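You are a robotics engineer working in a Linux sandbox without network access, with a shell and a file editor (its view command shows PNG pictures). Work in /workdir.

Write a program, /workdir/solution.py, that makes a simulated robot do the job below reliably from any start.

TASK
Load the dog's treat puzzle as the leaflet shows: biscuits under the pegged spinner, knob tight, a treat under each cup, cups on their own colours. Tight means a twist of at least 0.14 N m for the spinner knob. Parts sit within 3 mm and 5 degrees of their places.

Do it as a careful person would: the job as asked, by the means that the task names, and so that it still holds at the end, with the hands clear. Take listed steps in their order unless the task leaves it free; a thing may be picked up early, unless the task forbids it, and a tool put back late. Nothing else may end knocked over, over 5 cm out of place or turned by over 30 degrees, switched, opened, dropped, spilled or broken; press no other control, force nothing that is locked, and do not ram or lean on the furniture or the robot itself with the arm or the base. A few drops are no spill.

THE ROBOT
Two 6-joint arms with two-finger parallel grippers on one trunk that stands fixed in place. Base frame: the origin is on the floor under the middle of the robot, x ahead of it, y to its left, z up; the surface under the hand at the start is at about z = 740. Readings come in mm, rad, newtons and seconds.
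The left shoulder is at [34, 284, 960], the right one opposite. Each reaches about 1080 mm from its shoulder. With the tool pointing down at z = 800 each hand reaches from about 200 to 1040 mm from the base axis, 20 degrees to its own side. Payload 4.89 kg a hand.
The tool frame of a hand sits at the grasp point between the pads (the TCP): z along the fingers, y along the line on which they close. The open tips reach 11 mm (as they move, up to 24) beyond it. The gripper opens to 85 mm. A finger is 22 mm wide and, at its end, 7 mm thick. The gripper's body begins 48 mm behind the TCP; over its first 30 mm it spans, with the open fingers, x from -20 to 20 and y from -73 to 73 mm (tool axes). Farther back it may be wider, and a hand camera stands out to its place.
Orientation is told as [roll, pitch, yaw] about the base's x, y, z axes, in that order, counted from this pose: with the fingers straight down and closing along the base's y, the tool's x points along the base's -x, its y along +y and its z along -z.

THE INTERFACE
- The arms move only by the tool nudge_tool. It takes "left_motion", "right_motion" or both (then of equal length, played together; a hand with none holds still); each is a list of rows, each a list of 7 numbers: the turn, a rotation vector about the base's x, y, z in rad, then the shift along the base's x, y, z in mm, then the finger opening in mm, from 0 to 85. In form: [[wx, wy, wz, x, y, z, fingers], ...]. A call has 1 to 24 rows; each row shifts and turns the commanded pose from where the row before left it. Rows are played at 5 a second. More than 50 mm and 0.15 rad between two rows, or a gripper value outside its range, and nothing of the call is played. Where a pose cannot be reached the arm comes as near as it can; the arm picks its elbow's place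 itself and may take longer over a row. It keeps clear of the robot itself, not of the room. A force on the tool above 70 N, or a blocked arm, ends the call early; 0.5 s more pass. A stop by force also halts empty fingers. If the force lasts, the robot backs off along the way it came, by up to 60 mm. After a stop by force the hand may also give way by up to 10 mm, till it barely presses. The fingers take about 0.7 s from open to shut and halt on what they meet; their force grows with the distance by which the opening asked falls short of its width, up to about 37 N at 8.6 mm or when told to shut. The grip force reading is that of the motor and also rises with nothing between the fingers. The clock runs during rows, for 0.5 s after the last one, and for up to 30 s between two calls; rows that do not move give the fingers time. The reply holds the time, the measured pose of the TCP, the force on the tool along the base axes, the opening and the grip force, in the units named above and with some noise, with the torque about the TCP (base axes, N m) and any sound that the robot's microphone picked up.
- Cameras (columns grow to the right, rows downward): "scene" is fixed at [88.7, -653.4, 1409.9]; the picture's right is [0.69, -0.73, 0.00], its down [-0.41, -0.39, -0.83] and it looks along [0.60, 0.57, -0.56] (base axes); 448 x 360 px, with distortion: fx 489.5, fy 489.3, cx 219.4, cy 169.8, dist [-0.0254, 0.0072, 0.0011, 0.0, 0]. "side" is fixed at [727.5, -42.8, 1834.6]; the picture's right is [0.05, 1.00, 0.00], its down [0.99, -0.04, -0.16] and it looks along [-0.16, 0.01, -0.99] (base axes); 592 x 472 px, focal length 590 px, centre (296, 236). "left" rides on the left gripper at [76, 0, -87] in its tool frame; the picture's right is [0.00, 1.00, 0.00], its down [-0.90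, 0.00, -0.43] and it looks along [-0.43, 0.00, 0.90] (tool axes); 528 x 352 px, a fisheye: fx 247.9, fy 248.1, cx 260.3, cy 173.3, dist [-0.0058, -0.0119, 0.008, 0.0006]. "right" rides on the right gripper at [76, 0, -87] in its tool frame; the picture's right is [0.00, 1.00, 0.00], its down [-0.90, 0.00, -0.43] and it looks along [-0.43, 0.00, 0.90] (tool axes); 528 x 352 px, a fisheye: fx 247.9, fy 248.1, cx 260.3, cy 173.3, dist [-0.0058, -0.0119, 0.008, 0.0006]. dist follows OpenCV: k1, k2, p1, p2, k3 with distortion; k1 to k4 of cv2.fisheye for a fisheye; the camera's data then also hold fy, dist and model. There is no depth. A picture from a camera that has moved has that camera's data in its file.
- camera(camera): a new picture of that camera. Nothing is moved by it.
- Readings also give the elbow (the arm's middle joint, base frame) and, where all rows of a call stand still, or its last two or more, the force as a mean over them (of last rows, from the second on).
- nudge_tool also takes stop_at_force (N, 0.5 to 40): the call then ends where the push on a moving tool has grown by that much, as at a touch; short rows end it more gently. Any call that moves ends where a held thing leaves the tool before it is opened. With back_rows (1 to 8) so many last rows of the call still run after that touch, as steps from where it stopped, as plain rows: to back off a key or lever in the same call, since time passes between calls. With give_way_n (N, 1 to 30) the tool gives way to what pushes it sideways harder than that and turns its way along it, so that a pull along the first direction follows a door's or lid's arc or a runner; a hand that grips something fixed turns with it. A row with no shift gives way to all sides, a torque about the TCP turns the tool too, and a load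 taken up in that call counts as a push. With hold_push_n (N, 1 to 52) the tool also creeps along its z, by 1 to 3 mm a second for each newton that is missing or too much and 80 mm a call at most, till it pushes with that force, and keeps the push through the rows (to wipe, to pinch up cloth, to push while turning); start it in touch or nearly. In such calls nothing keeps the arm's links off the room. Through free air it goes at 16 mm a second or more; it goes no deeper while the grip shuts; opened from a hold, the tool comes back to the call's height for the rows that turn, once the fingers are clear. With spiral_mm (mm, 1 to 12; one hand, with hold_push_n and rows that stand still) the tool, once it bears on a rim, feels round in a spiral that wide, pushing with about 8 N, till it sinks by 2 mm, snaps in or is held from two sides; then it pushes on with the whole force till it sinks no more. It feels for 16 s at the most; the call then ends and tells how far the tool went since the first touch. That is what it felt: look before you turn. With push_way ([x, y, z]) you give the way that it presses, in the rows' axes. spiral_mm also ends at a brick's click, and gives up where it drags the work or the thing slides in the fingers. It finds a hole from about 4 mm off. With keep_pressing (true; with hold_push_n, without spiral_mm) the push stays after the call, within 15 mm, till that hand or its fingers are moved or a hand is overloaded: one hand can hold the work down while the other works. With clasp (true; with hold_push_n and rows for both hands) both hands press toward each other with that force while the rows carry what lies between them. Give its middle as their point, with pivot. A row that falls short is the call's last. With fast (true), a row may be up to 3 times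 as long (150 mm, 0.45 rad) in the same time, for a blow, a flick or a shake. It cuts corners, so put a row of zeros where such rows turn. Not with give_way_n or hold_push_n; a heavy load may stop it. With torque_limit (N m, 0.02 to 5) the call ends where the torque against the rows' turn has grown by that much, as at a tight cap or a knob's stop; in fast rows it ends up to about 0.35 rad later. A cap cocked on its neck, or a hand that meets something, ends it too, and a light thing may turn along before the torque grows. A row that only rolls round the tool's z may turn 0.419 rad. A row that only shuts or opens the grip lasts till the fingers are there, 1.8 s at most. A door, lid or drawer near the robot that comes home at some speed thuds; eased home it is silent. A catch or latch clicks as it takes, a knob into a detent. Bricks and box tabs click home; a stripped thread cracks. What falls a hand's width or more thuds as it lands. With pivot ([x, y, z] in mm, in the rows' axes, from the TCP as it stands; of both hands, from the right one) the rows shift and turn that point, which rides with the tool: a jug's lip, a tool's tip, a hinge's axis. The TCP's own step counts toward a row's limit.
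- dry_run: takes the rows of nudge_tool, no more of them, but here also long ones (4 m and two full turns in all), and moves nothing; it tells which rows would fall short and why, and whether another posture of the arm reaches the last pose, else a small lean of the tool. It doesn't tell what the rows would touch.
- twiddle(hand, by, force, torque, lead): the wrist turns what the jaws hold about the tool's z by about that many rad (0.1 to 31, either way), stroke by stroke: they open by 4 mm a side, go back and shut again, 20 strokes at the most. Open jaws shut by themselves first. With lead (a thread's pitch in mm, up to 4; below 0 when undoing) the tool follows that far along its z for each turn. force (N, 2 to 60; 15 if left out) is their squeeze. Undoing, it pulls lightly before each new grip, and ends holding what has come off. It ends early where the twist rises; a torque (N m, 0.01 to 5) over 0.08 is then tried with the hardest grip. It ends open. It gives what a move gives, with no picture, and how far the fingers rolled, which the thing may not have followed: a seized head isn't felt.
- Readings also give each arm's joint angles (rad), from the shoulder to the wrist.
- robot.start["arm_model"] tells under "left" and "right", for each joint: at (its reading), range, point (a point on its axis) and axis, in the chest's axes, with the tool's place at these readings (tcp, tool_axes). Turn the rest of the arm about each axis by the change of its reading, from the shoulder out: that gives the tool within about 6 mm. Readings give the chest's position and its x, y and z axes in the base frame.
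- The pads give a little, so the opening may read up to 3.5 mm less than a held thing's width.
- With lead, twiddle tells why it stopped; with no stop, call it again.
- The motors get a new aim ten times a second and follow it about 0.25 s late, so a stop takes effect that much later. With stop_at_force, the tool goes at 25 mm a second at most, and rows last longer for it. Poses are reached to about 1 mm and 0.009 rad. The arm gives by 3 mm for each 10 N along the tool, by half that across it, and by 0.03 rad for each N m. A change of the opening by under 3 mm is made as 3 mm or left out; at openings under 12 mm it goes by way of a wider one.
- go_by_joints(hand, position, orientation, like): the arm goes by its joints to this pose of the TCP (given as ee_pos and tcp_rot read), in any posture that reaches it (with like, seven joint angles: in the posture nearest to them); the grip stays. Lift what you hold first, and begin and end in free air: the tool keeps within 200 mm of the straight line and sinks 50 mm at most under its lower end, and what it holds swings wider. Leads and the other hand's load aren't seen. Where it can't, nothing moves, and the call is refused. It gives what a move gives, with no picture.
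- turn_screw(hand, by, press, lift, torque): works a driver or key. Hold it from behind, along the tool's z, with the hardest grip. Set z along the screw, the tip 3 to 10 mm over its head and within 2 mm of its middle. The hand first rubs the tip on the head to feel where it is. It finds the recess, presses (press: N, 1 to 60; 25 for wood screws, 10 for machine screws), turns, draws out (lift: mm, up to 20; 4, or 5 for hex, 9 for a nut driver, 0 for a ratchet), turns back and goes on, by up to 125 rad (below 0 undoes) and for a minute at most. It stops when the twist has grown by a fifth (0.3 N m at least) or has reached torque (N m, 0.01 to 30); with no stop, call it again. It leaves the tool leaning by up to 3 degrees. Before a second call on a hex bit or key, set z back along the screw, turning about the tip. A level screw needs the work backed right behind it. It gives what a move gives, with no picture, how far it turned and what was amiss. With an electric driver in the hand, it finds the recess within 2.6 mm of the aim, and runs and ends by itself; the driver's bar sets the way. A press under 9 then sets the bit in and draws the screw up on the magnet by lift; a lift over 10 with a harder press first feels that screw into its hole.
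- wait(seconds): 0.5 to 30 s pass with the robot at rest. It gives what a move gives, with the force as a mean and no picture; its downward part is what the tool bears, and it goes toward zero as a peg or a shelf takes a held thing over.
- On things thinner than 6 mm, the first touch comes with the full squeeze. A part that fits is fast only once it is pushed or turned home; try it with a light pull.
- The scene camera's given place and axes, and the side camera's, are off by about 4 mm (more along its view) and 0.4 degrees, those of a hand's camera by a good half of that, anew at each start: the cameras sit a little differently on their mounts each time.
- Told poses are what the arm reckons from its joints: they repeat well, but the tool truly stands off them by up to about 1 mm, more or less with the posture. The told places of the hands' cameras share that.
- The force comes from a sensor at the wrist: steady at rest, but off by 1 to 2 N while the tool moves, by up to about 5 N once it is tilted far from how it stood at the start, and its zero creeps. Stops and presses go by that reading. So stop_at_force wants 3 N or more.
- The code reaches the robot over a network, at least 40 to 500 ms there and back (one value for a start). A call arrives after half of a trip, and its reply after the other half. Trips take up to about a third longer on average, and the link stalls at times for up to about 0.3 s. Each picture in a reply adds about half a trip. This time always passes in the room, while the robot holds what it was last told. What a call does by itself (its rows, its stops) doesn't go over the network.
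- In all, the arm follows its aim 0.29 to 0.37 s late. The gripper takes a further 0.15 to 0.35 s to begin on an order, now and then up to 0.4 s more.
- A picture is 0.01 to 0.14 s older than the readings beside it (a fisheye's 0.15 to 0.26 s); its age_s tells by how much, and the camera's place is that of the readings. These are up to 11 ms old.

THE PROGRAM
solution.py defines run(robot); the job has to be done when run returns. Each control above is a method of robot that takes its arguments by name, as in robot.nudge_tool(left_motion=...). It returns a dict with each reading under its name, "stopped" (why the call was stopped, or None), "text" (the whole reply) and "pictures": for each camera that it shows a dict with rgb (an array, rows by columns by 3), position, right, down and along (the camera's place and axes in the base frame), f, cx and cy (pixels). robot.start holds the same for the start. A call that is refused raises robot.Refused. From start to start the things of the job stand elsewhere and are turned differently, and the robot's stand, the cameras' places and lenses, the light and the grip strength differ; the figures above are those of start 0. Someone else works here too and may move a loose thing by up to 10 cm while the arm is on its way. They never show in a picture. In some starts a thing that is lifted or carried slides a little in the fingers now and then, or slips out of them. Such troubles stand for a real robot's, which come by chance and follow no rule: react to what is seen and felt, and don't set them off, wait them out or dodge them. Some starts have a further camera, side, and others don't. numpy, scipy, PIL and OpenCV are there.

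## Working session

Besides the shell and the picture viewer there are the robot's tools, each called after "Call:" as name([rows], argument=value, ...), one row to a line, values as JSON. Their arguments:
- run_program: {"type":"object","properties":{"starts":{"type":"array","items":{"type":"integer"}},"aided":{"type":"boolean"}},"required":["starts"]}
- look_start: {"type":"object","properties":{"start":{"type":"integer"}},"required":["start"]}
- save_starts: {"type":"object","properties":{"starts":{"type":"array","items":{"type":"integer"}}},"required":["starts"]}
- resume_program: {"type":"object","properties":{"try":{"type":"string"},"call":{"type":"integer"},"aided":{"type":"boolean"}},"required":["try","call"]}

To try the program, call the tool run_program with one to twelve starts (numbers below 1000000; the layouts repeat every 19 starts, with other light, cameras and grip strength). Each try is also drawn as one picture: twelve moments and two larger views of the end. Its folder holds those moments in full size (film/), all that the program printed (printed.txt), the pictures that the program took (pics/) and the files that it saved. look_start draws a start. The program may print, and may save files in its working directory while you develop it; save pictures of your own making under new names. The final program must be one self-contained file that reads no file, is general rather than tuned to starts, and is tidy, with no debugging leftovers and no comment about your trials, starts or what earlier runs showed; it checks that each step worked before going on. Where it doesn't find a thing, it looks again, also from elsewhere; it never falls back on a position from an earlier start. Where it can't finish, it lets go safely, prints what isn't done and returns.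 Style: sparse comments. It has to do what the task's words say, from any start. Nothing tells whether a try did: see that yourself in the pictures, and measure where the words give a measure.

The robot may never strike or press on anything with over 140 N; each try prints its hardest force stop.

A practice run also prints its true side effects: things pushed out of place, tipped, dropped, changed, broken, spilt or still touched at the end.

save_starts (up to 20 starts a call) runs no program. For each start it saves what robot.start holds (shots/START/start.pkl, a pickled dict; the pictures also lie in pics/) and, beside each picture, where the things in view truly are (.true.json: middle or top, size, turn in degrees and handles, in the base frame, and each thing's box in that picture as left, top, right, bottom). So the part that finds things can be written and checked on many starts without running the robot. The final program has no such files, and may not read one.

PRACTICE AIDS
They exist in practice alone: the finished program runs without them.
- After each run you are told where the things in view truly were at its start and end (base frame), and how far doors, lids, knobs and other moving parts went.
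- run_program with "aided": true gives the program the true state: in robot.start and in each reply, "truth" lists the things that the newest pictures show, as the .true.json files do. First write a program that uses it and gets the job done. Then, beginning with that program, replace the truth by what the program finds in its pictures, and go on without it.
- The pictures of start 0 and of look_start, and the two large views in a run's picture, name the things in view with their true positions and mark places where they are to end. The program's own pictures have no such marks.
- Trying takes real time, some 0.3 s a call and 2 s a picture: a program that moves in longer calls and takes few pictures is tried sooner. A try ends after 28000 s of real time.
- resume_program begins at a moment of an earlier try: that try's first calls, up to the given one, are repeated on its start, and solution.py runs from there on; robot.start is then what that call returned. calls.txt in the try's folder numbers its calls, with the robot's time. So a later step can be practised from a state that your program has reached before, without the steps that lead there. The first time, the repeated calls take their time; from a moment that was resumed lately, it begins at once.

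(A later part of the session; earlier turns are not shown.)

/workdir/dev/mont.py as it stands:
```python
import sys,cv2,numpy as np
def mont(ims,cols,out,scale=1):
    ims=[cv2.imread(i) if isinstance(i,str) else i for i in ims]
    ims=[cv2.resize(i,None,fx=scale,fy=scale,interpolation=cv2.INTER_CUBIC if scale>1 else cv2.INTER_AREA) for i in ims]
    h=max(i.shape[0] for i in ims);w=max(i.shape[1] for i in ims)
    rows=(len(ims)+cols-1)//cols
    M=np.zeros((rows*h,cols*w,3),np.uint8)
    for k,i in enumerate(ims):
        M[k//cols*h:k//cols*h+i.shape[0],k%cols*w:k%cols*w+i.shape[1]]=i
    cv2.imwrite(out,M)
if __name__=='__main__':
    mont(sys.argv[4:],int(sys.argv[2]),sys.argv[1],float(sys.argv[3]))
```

View /workdir/v/a.png

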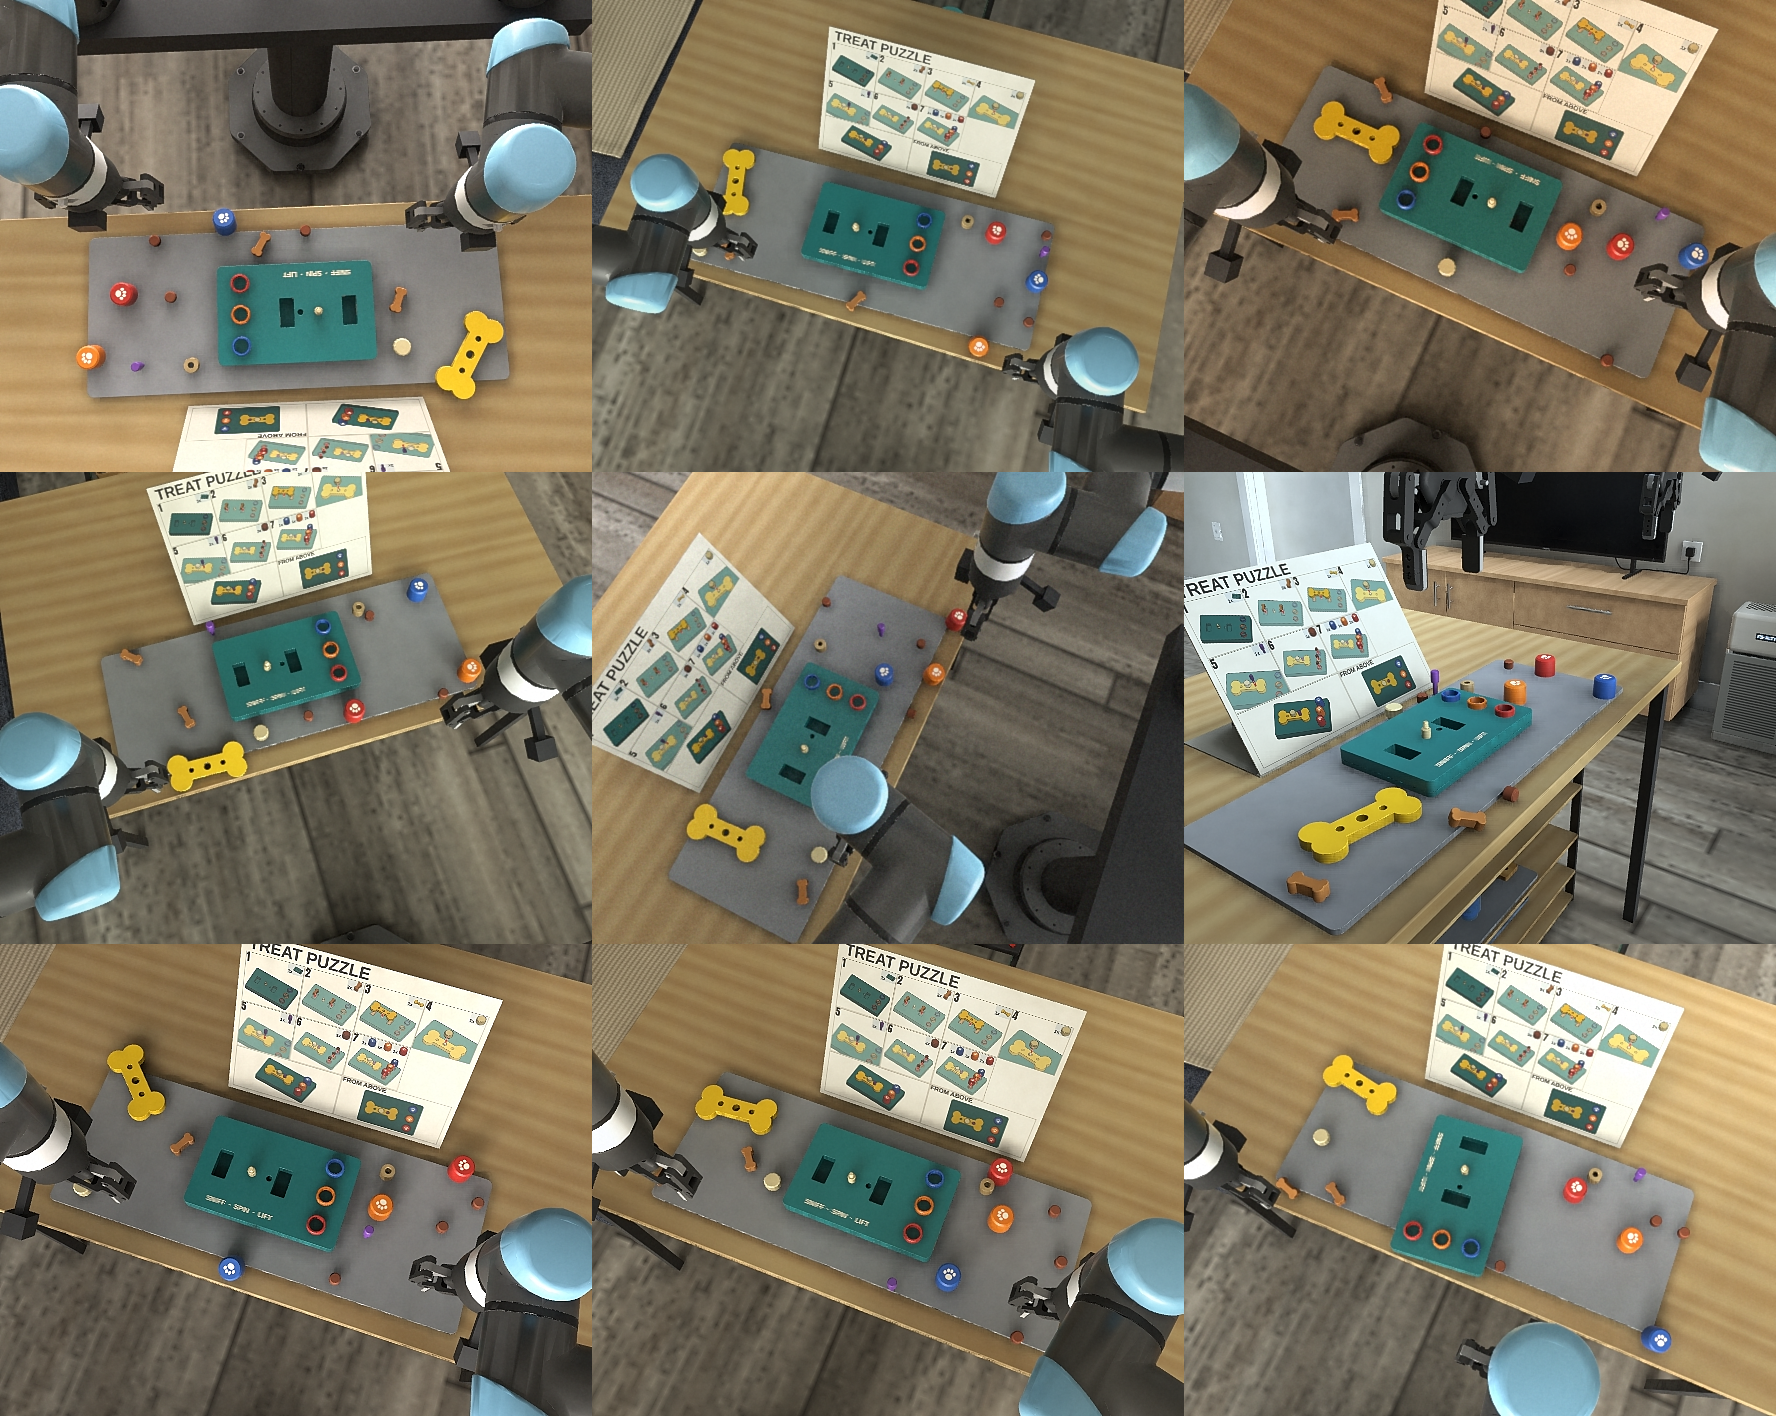

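View /workdir/v/b.png

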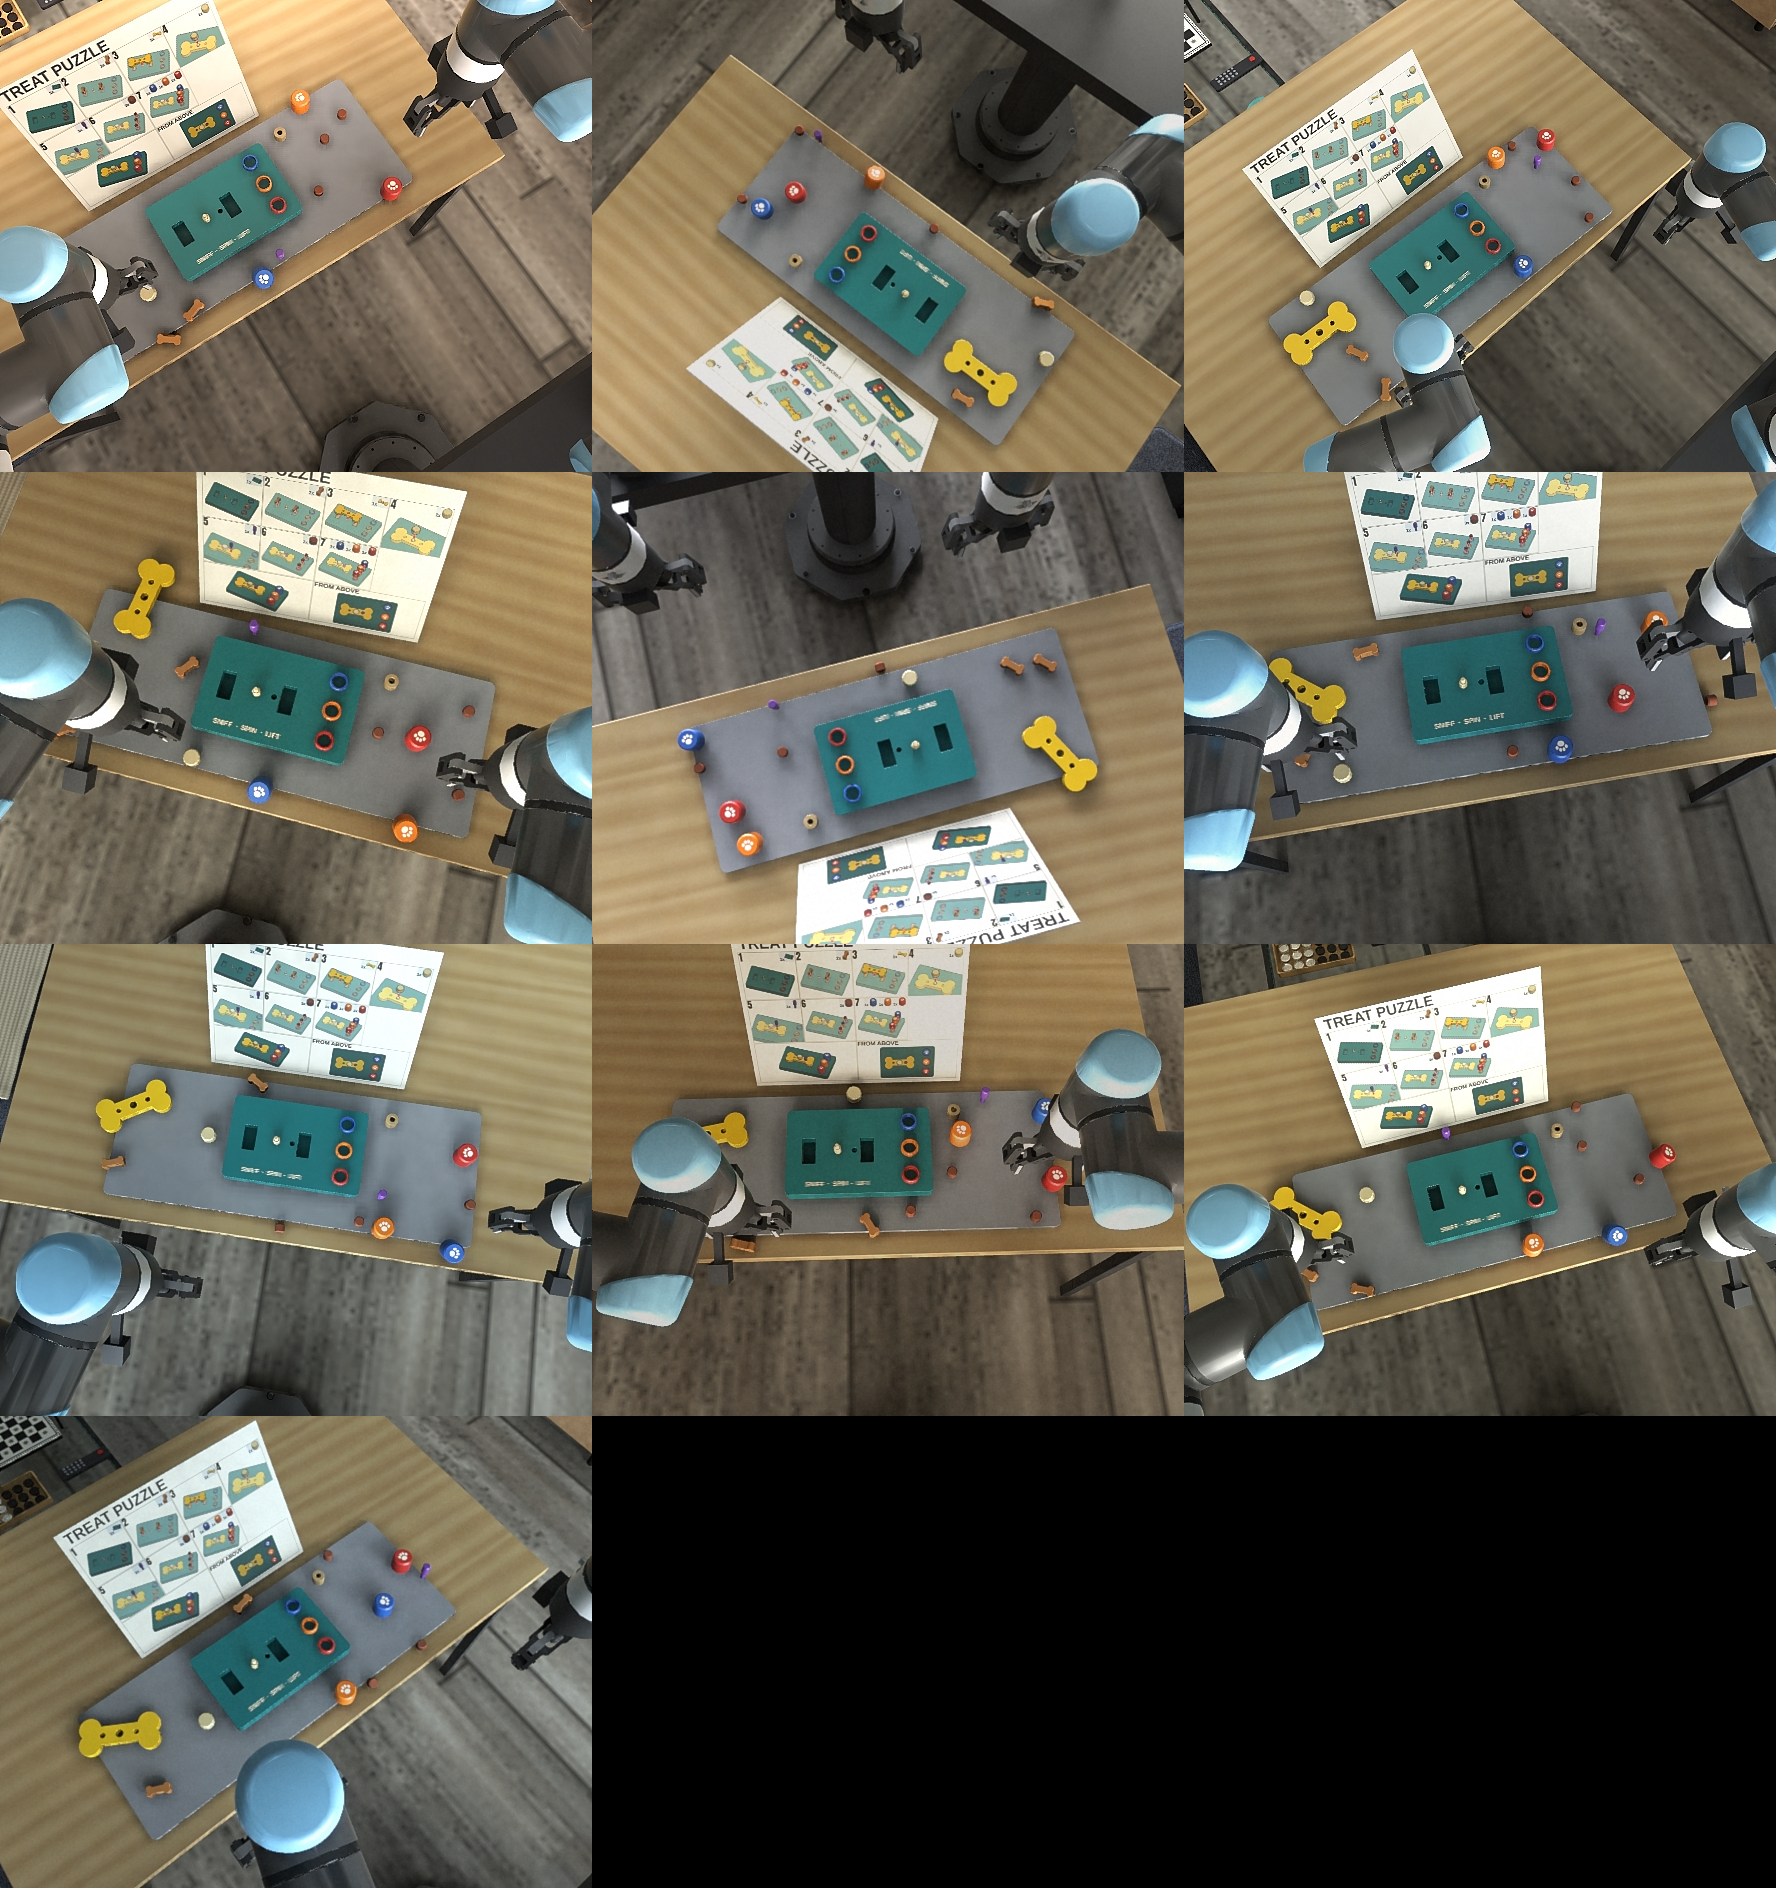

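View /workdir/v/c.png

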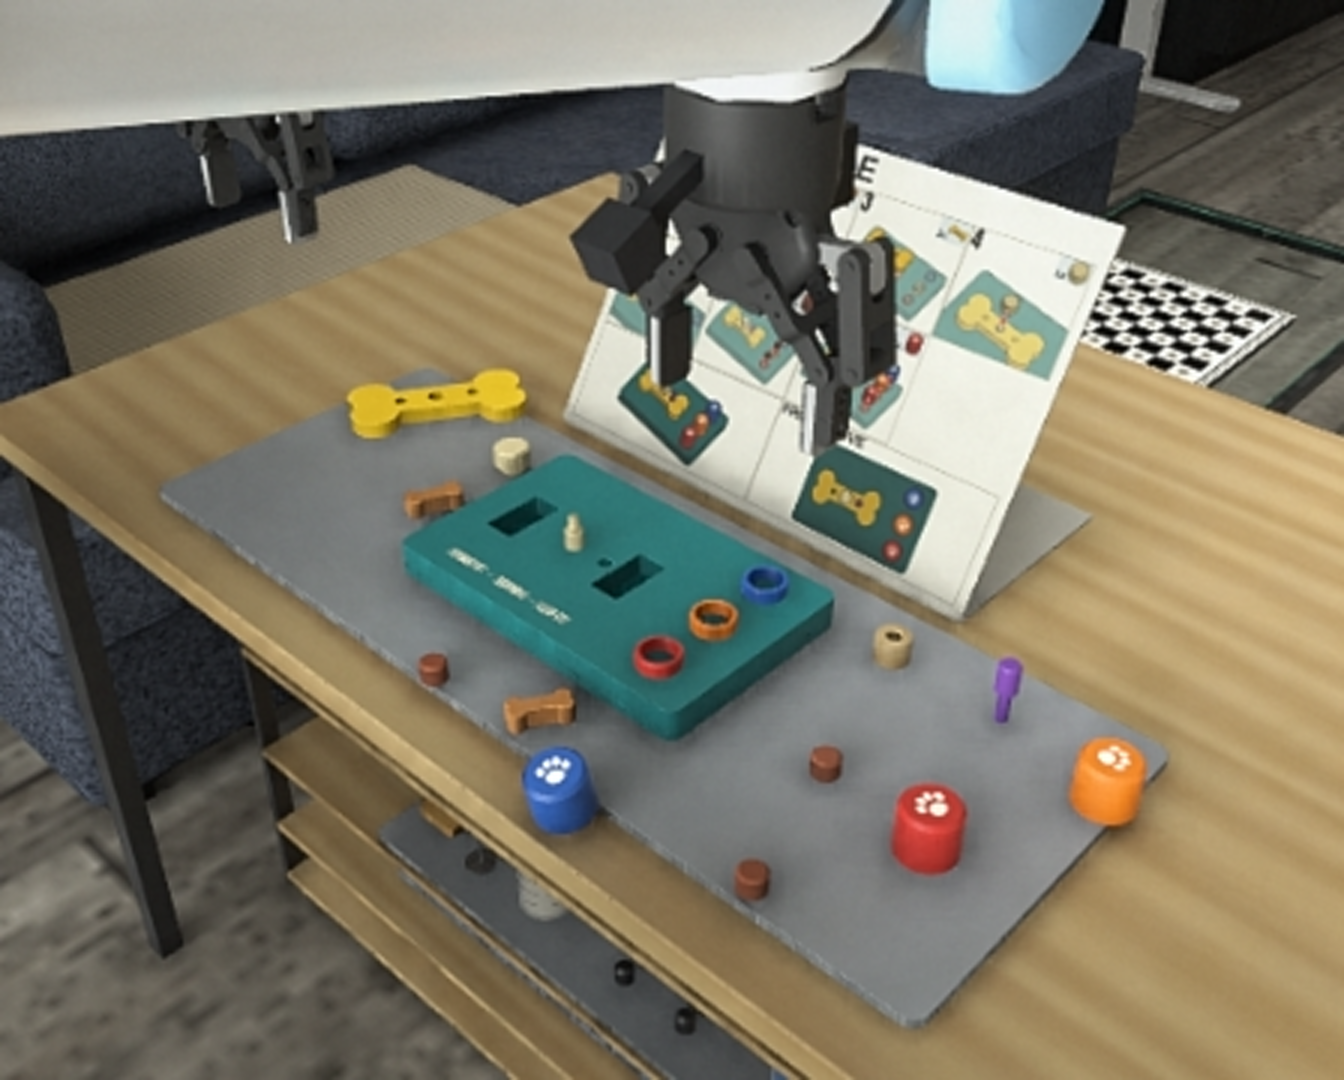

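```bash
cd /workdir && cat > dev/truth.py <<'E'
import json,glob,pickle,numpy as np
def truth(s):
    out=[]
    for f in sorted(glob.glob(f'/workdir/shots/{s}/pics/*.true.json')):
        for t in json.load(open(f))['things']:
            if not any(o['name']==t['name'] and o.get('centre')==t.get('centre') for o in out): out.append(t)
    return out
if __name__=='__main__':
    import sys
    for s in sys.argv[1:]:
        d=pickle.load(open(f'/workdir/shots/{s}/start.pkl','rb'))
        print('==',s,list(d['pictures']),d['left_ee_pos'],d['right_ee_pos'],d['left_tcp_rot'],d['right_tcp_rot'],d['chest position'])
        print('  '+'; '.join(f"{t['name'].split()[0] if 'cup' in t['name'] else t['name'].split()[-1]} {int(t['centre'][0])},{int(t['centre'][1])},{int(t['centre'][2])} y{int(t['yaw'])}"+(f" T{t['tilt']}" if t['tilt'] else '') for t in sorted(truth(s),key=lambda t:t['name'])))
E
python3 dev/truth.py $(seq 0 18); python3 - <<'E'
import sys; sys.path.insert(0,'/workdir/dev')
from truth import truth
S={}
for s in range(19):
    for t in truth(s): S.setdefault(t['name'],set()).add(tuple(t['size']))
for k,v in S.items(): print(k,v)
E
```

```text
== 0 ['scene', 'right', 'left', 'side'] [582.7, 185.0, 1022.7] [546.4, -274.3, 1071.5] [0.0, 0.0, 0.0] [0.0, 0.0, 0.0] [-0.2, 0.1, 960.0]
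  blue 517,-165,762 y-33 T13; biscuit 562,-99,756 y149; biscuit 675,147,756 y-22; spinner 778,268,755 y-32; mat 680,-40,754 y-90; peg 772,-321,772 y71; orange 753,-408,766 y-141; red 644,-350,766 y-5; treat 652,-267,756 y178; treat 540,-16,756 y131; treat 547,-295,756 y-47; knob 759,147,759 y-111; base 690,-40,775 y-90
== 1 ['scene', 'right', 'left', 'side'] [649.6, 340.1, 1072.8] [588.2, -227.0, 1094.3] [-0.002, 0.0, -0.002] [0.0, 0.0, 0.0] [-0.1, -0.1, 960.0]
  blue 837,-230,766 y-2; biscuit 685,126,756 y151; biscuit 714,430,756 y-138; spinner 867,468,755 y-166; mat 825,133,754 y-89; peg 900,-228,772 y59; orange 668,-146,762 y114 T13; red 917,-120,766 y41; treat 748,-234,756 y119; treat 771,-165,756 y39; treat 945,-228,756 y114; knob 696,485,759 y-107; base 835,133,775 y-89
== 2 ['scene', 'right', 'left', 'side'] [506.3, 241.0, 1085.5] [599.0, -235.5, 1074.1] [0.0, -0.002, 0.0] [0.0, 0.0, 0.0] [0.1, -0.2, 960.1]
  blue 755,-302,766 y-142; biscuit 821,324,756 y-133; biscuit 580,283,756 y115; spinner 728,333,755 y-91; mat 679,71,754 y-91; peg 798,-224,772 y74; orange 701,-93,766 y97; red 720,-180,766 y-160; treat 820,118,756 y29; treat 531,-230,756 y171; treat 648,-116,756 y-55; knob 567,80,759 y-153; base 698,93,775 y90
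== 3 ['scene', 'right', 'left', 'side'] [609.7, 312.6, 1009.5] [560.6, -212.0, 1089.1] [0.0, 0.0, 0.0] [0.0, 0.0, -0.002] [-0.2, 0.1, 960.0]
  blue 929,-327,766 y35; biscuit 791,231,756 y-165; biscuit 956,314,756 y-130; spinner 679,214,754 y-92 T10; peg 963,134,772 y178; orange 717,-362,766 y162; red 702,-102,766 y72; treat 687,-294,756 y180; treat 902,-206,756 y-113; treat 721,-10,756 y37; knob 713,93,759 y13; base 841,3,775 y-90
== 4 ['scene', 'right', 'left', 'side'] [604.5, 141.3, 1010.0] [567.6, -236.1, 1063.2] [0.0, 0.0, 0.0] [0.0, 0.0, -0.002] [0.1, -0.1, 959.9]
  blue 714,-175,766 y78; biscuit 923,-17,756 y-65; biscuit 667,299,756 y-61; spinner 858,265,755 y2; mat 780,10,754 y-90; peg 764,-266,772 y137; orange 614,-224,762 y40 T12; red 622,-370,762 y-134 T13; treat 671,-281,756 y63; treat 623,-123,750 y-88 T90; treat 914,-285,756 y-34; knob 669,224,759 y-138; base 790,10,775 y-90
== 5 ['scene', 'right', 'left', 'side'] [624.9, 247.9, 1076.9] [617.6, -372.1, 1041.1] [0.0, 0.0, 0.0] [-0.002, 0.0, 0.0] [0.1, -0.1, 959.9]
  blue 652,-273,766 y32; biscuit 633,206,755 y-136 T23; biscuit 704,403,756 y11; spinner 738,283,755 y-102; mat 780,47,754 y-90; peg 917,-99,772 y0; orange 778,-157,766 y96; red 797,-310,766 y60; treat 915,-58,756 y-34; treat 621,118,750 y-89 T90; treat 875,-296,756 y49; knob 916,19,759 y155; base 790,47,775 y-90
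== 6 ['scene', 'right', 'left', 'side'] [624.0, 243.5, 1087.9] [647.9, -240.8, 1019.5] [0.0, -0.002, 0.0] [0.0, 0.0, 0.0] [-0.1, 0.1, 959.8]
  blue 620,87,763 y80 T15; biscuit 734,442,756 y25; biscuit 808,253,756 y-29; spinner 900,384,755 y-136; mat 779,68,754 y-90; peg 750,-119,772 y140; orange 804,-128,766 y79; red 919,-248,766 y-6; treat 867,-292,756 y135; treat 658,-88,756 y114; treat 805,-242,756 y-42; knob 673,391,759 y32; base 789,68,775 y-90
== 7 ['scene', 'right', 'left', 'side'] [547.0, 123.4, 1069.1] [573.5, -408.7, 1009.0] [0.0, 0.0, 0.0] [0.0, 0.0, 0.0] [-0.1, 0.1, 959.9]
  blue 639,-264,766 y-86; biscuit 636,288,756 y-15; biscuit 720,155,756 y-142; spinner 806,225,755 y94; mat 732,-85,754 y-91; peg 590,-180,772 y136; orange 772,-317,766 y5; red 859,-290,766 y82; treat 823,-404,756 y180; treat 586,-402,756 y135; treat 736,-438,756 y-87; knob 692,92,759 y77; base 742,-85,775 y-91
== 8 ['scene', 'right', 'left', 'side'] [609.0, 253.9, 999.9] [520.4, -208.3, 1096.3] [0.0, 0.0, 0.0] [0.002, 0.0, -0.002] [0.1, 0.1, 960.1]
  blue 680,-427,762 y-69 T13; biscuit 702,212,756 y58; biscuit 678,302,754 y-108 T26; spinner 929,274,755 y-102; mat 830,-40,754 y-90; peg 952,-306,772 y-31; orange 829,-330,766 y161; red 881,-205,766 y0; treat 694,-128,756 y177; treat 883,-419,756 y9; treat 885,-365,756 y144; knob 794,289,759 y144; base 792,-4,775 y-175
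== 9 ['scene', 'right', 'left', 'side'] [678.1, 239.0, 1016.7] [647.7, -315.6, 1088.2] [0.0, 0.0, 0.0] [0.0, 0.0, 0.0] [-0.1, -0.1, 960.0]
  blue 634,30,764 y11 T22; biscuit 652,182,756 y-70; biscuit 630,251,753 y-125 T18; spinner 774,346,755 y156; mat 787,26,754 y-89; peg 654,-22,772 y-41; orange 925,-239,766 y-54; red 654,-295,766 y56; treat 825,-240,756 y110; treat 854,-303,756 y-23; treat 732,-165,756 y77; knob 729,242,759 y-129; base 797,26,775 y-89; leaflet 1050,60,873 y-90
== 10 ['scene', 'right', 'left', 'side'] [629.1, 156.6, 1032.6] [516.3, -219.4, 1077.0] [0.0, 0.0, 0.0] [-0.002, -0.002, -0.002] [-0.1, 0.1, 959.9]
  blue 830,-307,766 y-93; biscuit 888,273,756 y-83; biscuit 629,296,754 y115 T23; spinner 825,272,755 y-90; mat 780,10,754 y-90; peg 628,-310,764 y168; orange 627,-156,764 y-110 T20; red 758,-272,766 y-147; treat 641,-357,756 y140; treat 638,16,756 y30; treat 839,-359,756 y115; knob 720,364,759 y-50; base 790,10,775 y-90
== 11 ['scene', 'right', 'left', 'side'] [552.1, 94.8, 1024.0] [472.1, -417.3, 1023.2] [-0.002, -0.002, 0.0] [0.0, -0.002, 0.0] [-0.1, -0.1, 960.0]
  blue 654,-216,766 y-27; biscuit 646,175,756 y139; biscuit 745,174,756 y24; spinner 831,207,755 y-93; mat 777,-97,754 y-92; peg 817,-410,772 y97; orange 893,-351,766 y72; red 850,-471,766 y52; treat 893,-403,756 y-140; treat 641,-410,756 y38; treat 727,-452,756 y-15; knob 911,182,759 y103; base 787,-98,775 y-92
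== 12 ['scene', 'right', 'left', 'side'] [541.2, 146.8, 1088.9] [579.8, -298.4, 1057.1] [0.0, 0.0, 0.0] [0.0, 0.0, 0.0] [0.0, 0.0, 960.1]
  blue 526,-1,764 y-109 T19; biscuit 709,189,756 y-38; biscuit 540,372,756 y-54; spinner 820,307,755 y174; mat 680,10,754 y-90; peg 808,87,772 y-38; orange 525,-260,764 y151 T18; red 684,-248,766 y81; treat 677,-178,756 y-62; treat 605,-338,756 y31; treat 757,-328,756 y61; knob 550,131,759 y-30; base 690,10,775 y-90
== 13 ['scene', 'right', 'left', 'side'] [544.0, 135.9, 1059.0] [489.7, -349.3, 1021.5] [0.0, 0.0, 0.002] [0.0, 0.0, 0.0] [-0.2, 0.1, 960.0]
  blue 671,-443,766 y105; biscuit 687,201,756 y46; biscuit 698,265,756 y47; spinner 877,241,755 y28; mat 782,-68,754 y-89; peg 648,-270,772 y35; orange 891,-376,766 y86; red 825,-395,766 y28; treat 727,-441,756 y66; treat 622,-53,750 y-88 T90; treat 738,-279,756 y-28; knob 661,-3,759 y114; base 792,-68,775 y-89
== 14 ['scene', 'right', 'left', 'side'] [532.8, 173.9, 1023.2] [567.4, -323.1, 1073.9] [-0.002, 0.0, 0.003] [0.0, 0.0, 0.0] [-0.1, -0.2, 959.9]
  blue 550,-195,766 y91; biscuit 791,114,756 y97; biscuit 618,237,756 y-33; spinner 735,234,755 y-128; mat 680,-90,754 y-90; peg 759,-312,772 y-104; orange 752,-415,766 y96; red 623,-321,766 y105; treat 821,-192,756 y19; treat 596,-483,750 y-1 T90; treat 561,-115,756 y-113; knob 571,177,759 y45; base 690,-90,775 y-90
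== 15 ['scene', 'right', 'left', 'side'] [536.7, 161.9, 1086.7] [691.6, -364.5, 1026.9] [0.0, 0.0, 0.0] [-0.001, 0.0, 0.0] [0.1, -0.1, 960.0]
  blue 672,-329,763 y-161 T16; biscuit 750,377,756 y-71; biscuit 966,111,756 y59; spinner 877,361,755 y122; peg 761,-175,772 y-62; orange 698,-187,766 y-89; red 872,-337,766 y-19; treat 668,17,750 y96 T90; treat 704,-139,756 y157; treat 772,-358,756 y-166; knob 837,193,759 y60; base 840,10,775 y-90
== 16 ['scene', 'right', 'left', 'side'] [576.5, 164.1, 1000.8] [661.0, -279.6, 1006.0] [0.0, 0.0, 0.0] [0.0, 0.0, 0.0] [0.0, -0.1, 960.0]
  blue 869,-360,766 y-46; biscuit 645,-8,756 y32; biscuit 615,228,750 y77 T90; spinner 838,309,755 y-79; mat 780,10,754 y-90; peg 902,-242,772 y25; orange 824,-190,766 y36; red 725,-363,766 y-121; treat 746,-169,756 y162; treat 653,-321,756 y160; treat 670,-86,756 y-32; knob 918,19,759 y98; base 790,10,775 y-90
== 17 ['scene', 'right', 'left', 'side'] [667.3, 409.1, 1014.1] [542.8, -138.7, 1028.9] [0.0, 0.0, 0.0] [0.0, -0.002, 0.0] [0.1, 0.1, 960.1]
  blue 627,-124,764 y-17 T22; biscuit 650,388,756 y65; biscuit 712,489,756 y-134; spinner 828,476,755 y-132; mat 780,110,754 y-90; peg 921,152,772 y99; orange 649,41,766 y136; red 761,-277,765 y-166 T23; treat 919,-138,756 y53; treat 828,-122,756 y171; treat 727,-214,756 y149; knob 837,342,759 y70; base 790,110,775 y-90
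== 18 ['scene', 'right', 'left', 'side'] [545.6, 130.9, 1102.5] [518.7, -301.6, 1061.8] [0.0, 0.0, 0.002] [0.0, 0.0, 0.0] [-0.1, 0.1, 959.9]
  blue 788,-295,766 y171; biscuit 973,-64,756 y103; biscuit 756,282,756 y66; spinner 890,285,755 y-120; peg 792,-414,772 y124; orange 689,-110,766 y-90; red 844,-397,766 y-100; treat 675,-304,748 y105; treat 674,-169,751 y-53 T28; treat 956,-282,756 y-147; knob 809,139,759 y14; base 840,-40,775 y-90
treat puzzle base {(280.0, 176.0, 54.0)}
bone biscuit {(46.0, 20.0, 16.0)}
bone spinner {(154.0, 72.0, 14.0)}
lock peg {(16.0, 16.0, 49.0)}
round treat {(20.0, 20.0, 17.0)}
red paw cup {(42.0, 42.0, 36.0)}
orange paw cup {(42.0, 42.0, 36.0)}
blue paw cup {(42.0, 42.0, 36.0)}
spinner knob {(30.0, 30.0, 22.0)}
grey feeding mat {(760.0, 290.0, 28.0)}
treat puzzle leaflet {(420.0, 193.0, 265.0)}
```

```bash
cd /workdir && cat > dev/lib0.py <<'E'
import numpy as np, pickle
from scipy.spatial.transform import Rotation as Rot
R0=np.diag([-1.,1,-1])
def RT(yaw=0,pitch=0,roll=0): return Rot.from_euler('xyz',[roll,pitch,yaw]).as_matrix()@R0
class Bot:
    def __init__(s,robot): s.r=robot; s.last=robot.start; s.log=[]
    def pose(s,h): return np.array(s.last[h+'_ee_pos']), Rot.from_euler('xyz',s.last[h+'_tcp_rot']).as_matrix()@R0
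    def move(s,h,p,R=None,g=85,step=45,**kw):
        p0,Ra=s.pose(h)
        R=Ra if R is None else R
        w=Rot.from_matrix(R@Ra.T).as_rotvec(); d=np.array(p)-p0
        n=int(max(1,np.ceil(max(np.linalg.norm(d)/step,np.linalg.norm(w)/.14))))
        rows=[[*map(float,w/n),*map(float,d/n),g]]*n
        for i in range(0,n,24):
            s.last=s.r.nudge_tool(**{h+'_motion':rows[i:i+24]},**kw)
            if s.last['stopped']: break
        return s.last
    def pic(s,c,tag=''):
        o=s.r.camera(camera=c); s.log.append((tag,o)); return o
E
cat dev/lib0.py > solution.py; cat >> solution.py <<'E'
def run(robot):
    b=Bot(robot)
    o=b.move('right',[740,-100,930],RT(0,-0.6)); print(o['text'],list(o['pictures']),o.keys())
    o=b.pic('right'); print(o['text'],o.keys())
    for y in (-130,-20,90):
        if y==90: b.move('left',[550,380,1050])
        for x,z in ((860,945),(815,860)):
            b.move('right',[x,y,z],RT(0,-0.6)); b.pic('right')
        b.move('right',[790,y,930],RT(0,-0.6))
    b.move('right',[690,-40,900],RT()); b.pic('right')
    for x,y,z in ((690,0,830),(690,-140,820),(772,-321,830),(652,-267,800),(644,-350,815),(517,-165,815),(562,-99,820)):
        b.move('right',[x,y,z+20],RT());b.move('right',[x,y,z],RT()); b.pic('right')
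    b.move('right',[550,-300,1000],RT())
    for x,y,z in ((778,268,820),(759,147,800),(675,147,800)):
        b.move('left',[x,y,z+20],RT());b.move('left',[x,y,z],RT()); b.pic('left')
    print(b.last['text'])
E
```

```text
(no output)
```

Call:
run_program(starts=[0], aided=true)

```text
start 0: the program ran to its end; ended at 50 s after 51 calls; force stops 0; side effects: none; picture: runs/002_start0/film.png
truly, at the start (base frame, mm): treat puzzle base middle [690.0, -40.0, 775.0], turned -90.0 degrees; bone biscuit middle [562.0, -99.0, 756.0], turned 149.0 degrees; bone biscuit middle [675.0, 147.0, 756.0], turned -22.0 degrees; bone spinner middle [778.0, 268.0, 755.0], turned -32.0 degrees; lock peg middle [772.0, -321.0, 772.0], turned 71.0 degrees; round treat middle [652.0, -267.0, 756.0], turned 178.0 degrees; red paw cup middle [644.0, -350.0, 766.0], turned -5.0 degrees; round treat middle [540.0, -16.0, 756.0], turned 131.0 degrees; orange paw cup middle [753.0, -408.0, 766.0], turned -141.0 degrees; round treat middle [547.0, -295.0, 756.0], turned -47.0 degrees; blue paw cup middle [517.0, -165.0, 762.0], turned -33.0 degrees; spinner knob middle [759.0, 147.0, 759.0], turned -111.0 degrees; grey feeding mat middle [680.0, -40.0, 754.0], turned -90.0 degrees
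truly, at the end (base frame, mm): treat puzzle base middle [690.0, -40.0, 775.0], turned -90.0 degrees; bone biscuit middle [562.0, -99.0, 756.0], turned 149.0 degrees; bone biscuit middle [675.0, 147.0, 756.0], turned -22.0 degrees; bone spinner middle [778.0, 268.0, 755.0], turned -32.0 degrees; lock peg middle [772.0, -321.0, 772.0], turned 71.0 degrees; round treat middle [652.0, -267.0, 756.0], turned 178.0 degrees; red paw cup middle [644.0, -350.0, 766.0], turned -5.0 degrees; round treat middle [540.0, -16.0, 756.0], turned 131.0 degrees; orange paw cup middle [753.0, -408.0, 766.0], turned -141.0 degrees; round treat middle [547.0, -295.0, 756.0], turned -47.0 degrees; blue paw cup middle [517.0, -165.0, 762.0], turned -33.0 degrees; spinner knob middle [759.0, 147.0, 759.0], turned -111.0 degrees; grey feeding mat middle [680.0, -40.0, 754.0], turned -90.0 degrees; treat puzzle leaflet middle [944.0, -30.0, 873.0], turned -90.0 degrees
clock: 2.2
left_ee_pos: [582.8, 185.2, 1022.6]
left_tcp_rot: [0.0, 0.0, 0.0]
left_contact_force: [-0.2, 0.5, -0.5]
left_wrist_torque: [-0.06, -0.05, -0.01]
left_grip_width: 85.2
left_grasp_force: 0.0
left_joint angles: [0.187, 0.194, 0.0, 1.669, 1.861, 1.571, 0.185]
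left_elbow: [138.8, 398.0, 1376.9]
right_ee_pos: [740.3, -99.6, 930.1]
right_tcp_rot: [-0.002, -0.599, -0.003]
right_contact_force: [-0.6, -0.4, 0.9]
right_wrist_torque: [0.01, -0.02, 0.05]
right_grip_width: 85.2
right_grasp_force: 0.1
right_joint angles: [0.319, 0.562, 0.0, 1.681, 2.815, 1.752, 0.271]
right_elbow: [272.9, -342.0, 1319.9]
right joints allow a turn about the tool's z of: [2.793, -3.316]
chest position: [-0.1, 0.1, 960.0]
chest axes: [[1.0, 0.0001, -0.0001], [-0.0001, 1.0, 0.0], [0.0001, 0.0, 1.0]] [] dict_keys(['stopped', 'text', 'clock', 'left_ee_pos', 'left_tcp_rot', 'left_contact_force', 'left_wrist_torque', 'left_grip_width', 'left_grasp_force', 'left_joint angles', 'left_elbow', 'right_ee_pos', 'right_tcp_rot', 'right_contact_force', 'right_wrist_torque', 'right_grip_width', 'right_grasp_force', 'right_joint angles', 'right_elbow', "right joints allow a turn about the tool's z of", 'chest position', 'chest axes', 'truth', 'pictures'])
taken dict_keys(['stopped', 'text', 'taken', 'truth', 'pictures'])
clock: 49.3
left_ee_pos: [675.1, 147.5, 799.8]
left_tcp_rot: [0.0, 0.0, 0.0]
left_contact_force: [0.8, 0.0, -0.2]
left_wrist_torque: [-0.01, 0.11, -0.01]
left_grip_width: 85.2
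left_grasp_force: 0.0
left_joint angles: [0.216, 0.66, 0.0, 1.614, 2.276, 1.571, 0.218]
left_elbow: [312.9, 356.9, 1295.9]
right_ee_pos: [549.9, -299.7, 1000.0]
right_tcp_rot: [0.0, -0.004, 0.0]
right_contact_force: [-0.1, 0.3, -0.1]
right_wrist_torque: [0.0, -0.04, 0.02]
right_grip_width: 85.2
right_grasp_force: 0.1
right_joint angles: [-0.028, 0.049, 0.0, 1.895, 1.946, 1.571, -0.028]
right_elbow: [81.1, -414.2, 1384.9]
left joints allow a turn about the tool's z of: [3.142, -2.793]
chest position: [-0.2, 0.1, 960.0]
chest axes: [[1.0, 0.0, 0.0], [0.0, 1.0, 0.0], [0.0, 0.0, 1.0]]
```

```bash
cd /workdir; ls runs/002_start0 runs/002_start0/pics | head -80; head -12 runs/002_start0/calls.txt | cut -c1-200; P=($(ls runs/002_start0/pics/*.png | grep -v 000_)); echo ${P[@]}; python3 dev/mont.py v/a.png 2 1.8 ${P[@]:1:6}
```

```text
runs/002_start0:
calls.txt
film
film.png
pics
printed.txt
solution.py

runs/002_start0/pics:
000_left.json
000_left.png
000_right.json
000_right.png
000_scene.json
000_scene.png
000_side.json
000_side.png
002_right.json
002_right.png
004_right.json
004_right.png
007_right.json
007_right.png
010_right.json
010_right.png
012_right.json
012_right.png
017_right.json
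017_right.png
019_right.json
019_right.png
023_right.json
023_right.png
026_right.json
026_right.png
030_right.json
030_right.png
033_right.json
033_right.png
037_right.json
037_right.png
040_right.json
040_right.png
044_right.json
044_right.png
047_right.json
047_right.png
052_left.json
052_left.png
056_left.json
056_left.png
059_left.json
059_left.png
1 2.2 s nudge_tool
2 2.3 s camera
3 3.8 s nudge_tool
4 3.9 s camera
5 5.4 s nudge_tool
6 5.5 s camera
7 6.8 s nudge_tool
8 8.2 s nudge_tool
9 8.3 s camera
10 9.8 s nudge_tool
11 9.9 s camera
12 11.2 s nudge_tool
runs/002_start0/pics/002_right.png runs/002_start0/pics/004_right.png runs/002_start0/pics/007_right.png runs/002_start0/pics/010_right.png runs/002_start0/pics/012_right.png runs/002_start0/pics/017_right.png runs/002_start0/pics/019_right.png runs/002_start0/pics/023_right.png runs/002_start0/pics/026_right.png runs/002_start0/pics/030_right.png runs/002_start0/pics/033_right.png runs/002_start0/pics/037_right.png runs/002_start0/pics/040_right.png runs/002_start0/pics/044_right.png runs/002_start0/pics/047_right.png runs/002_start0/pics/052_left.png runs/002_start0/pics/056_left.png runs/002_start0/pics/059_left.png
```

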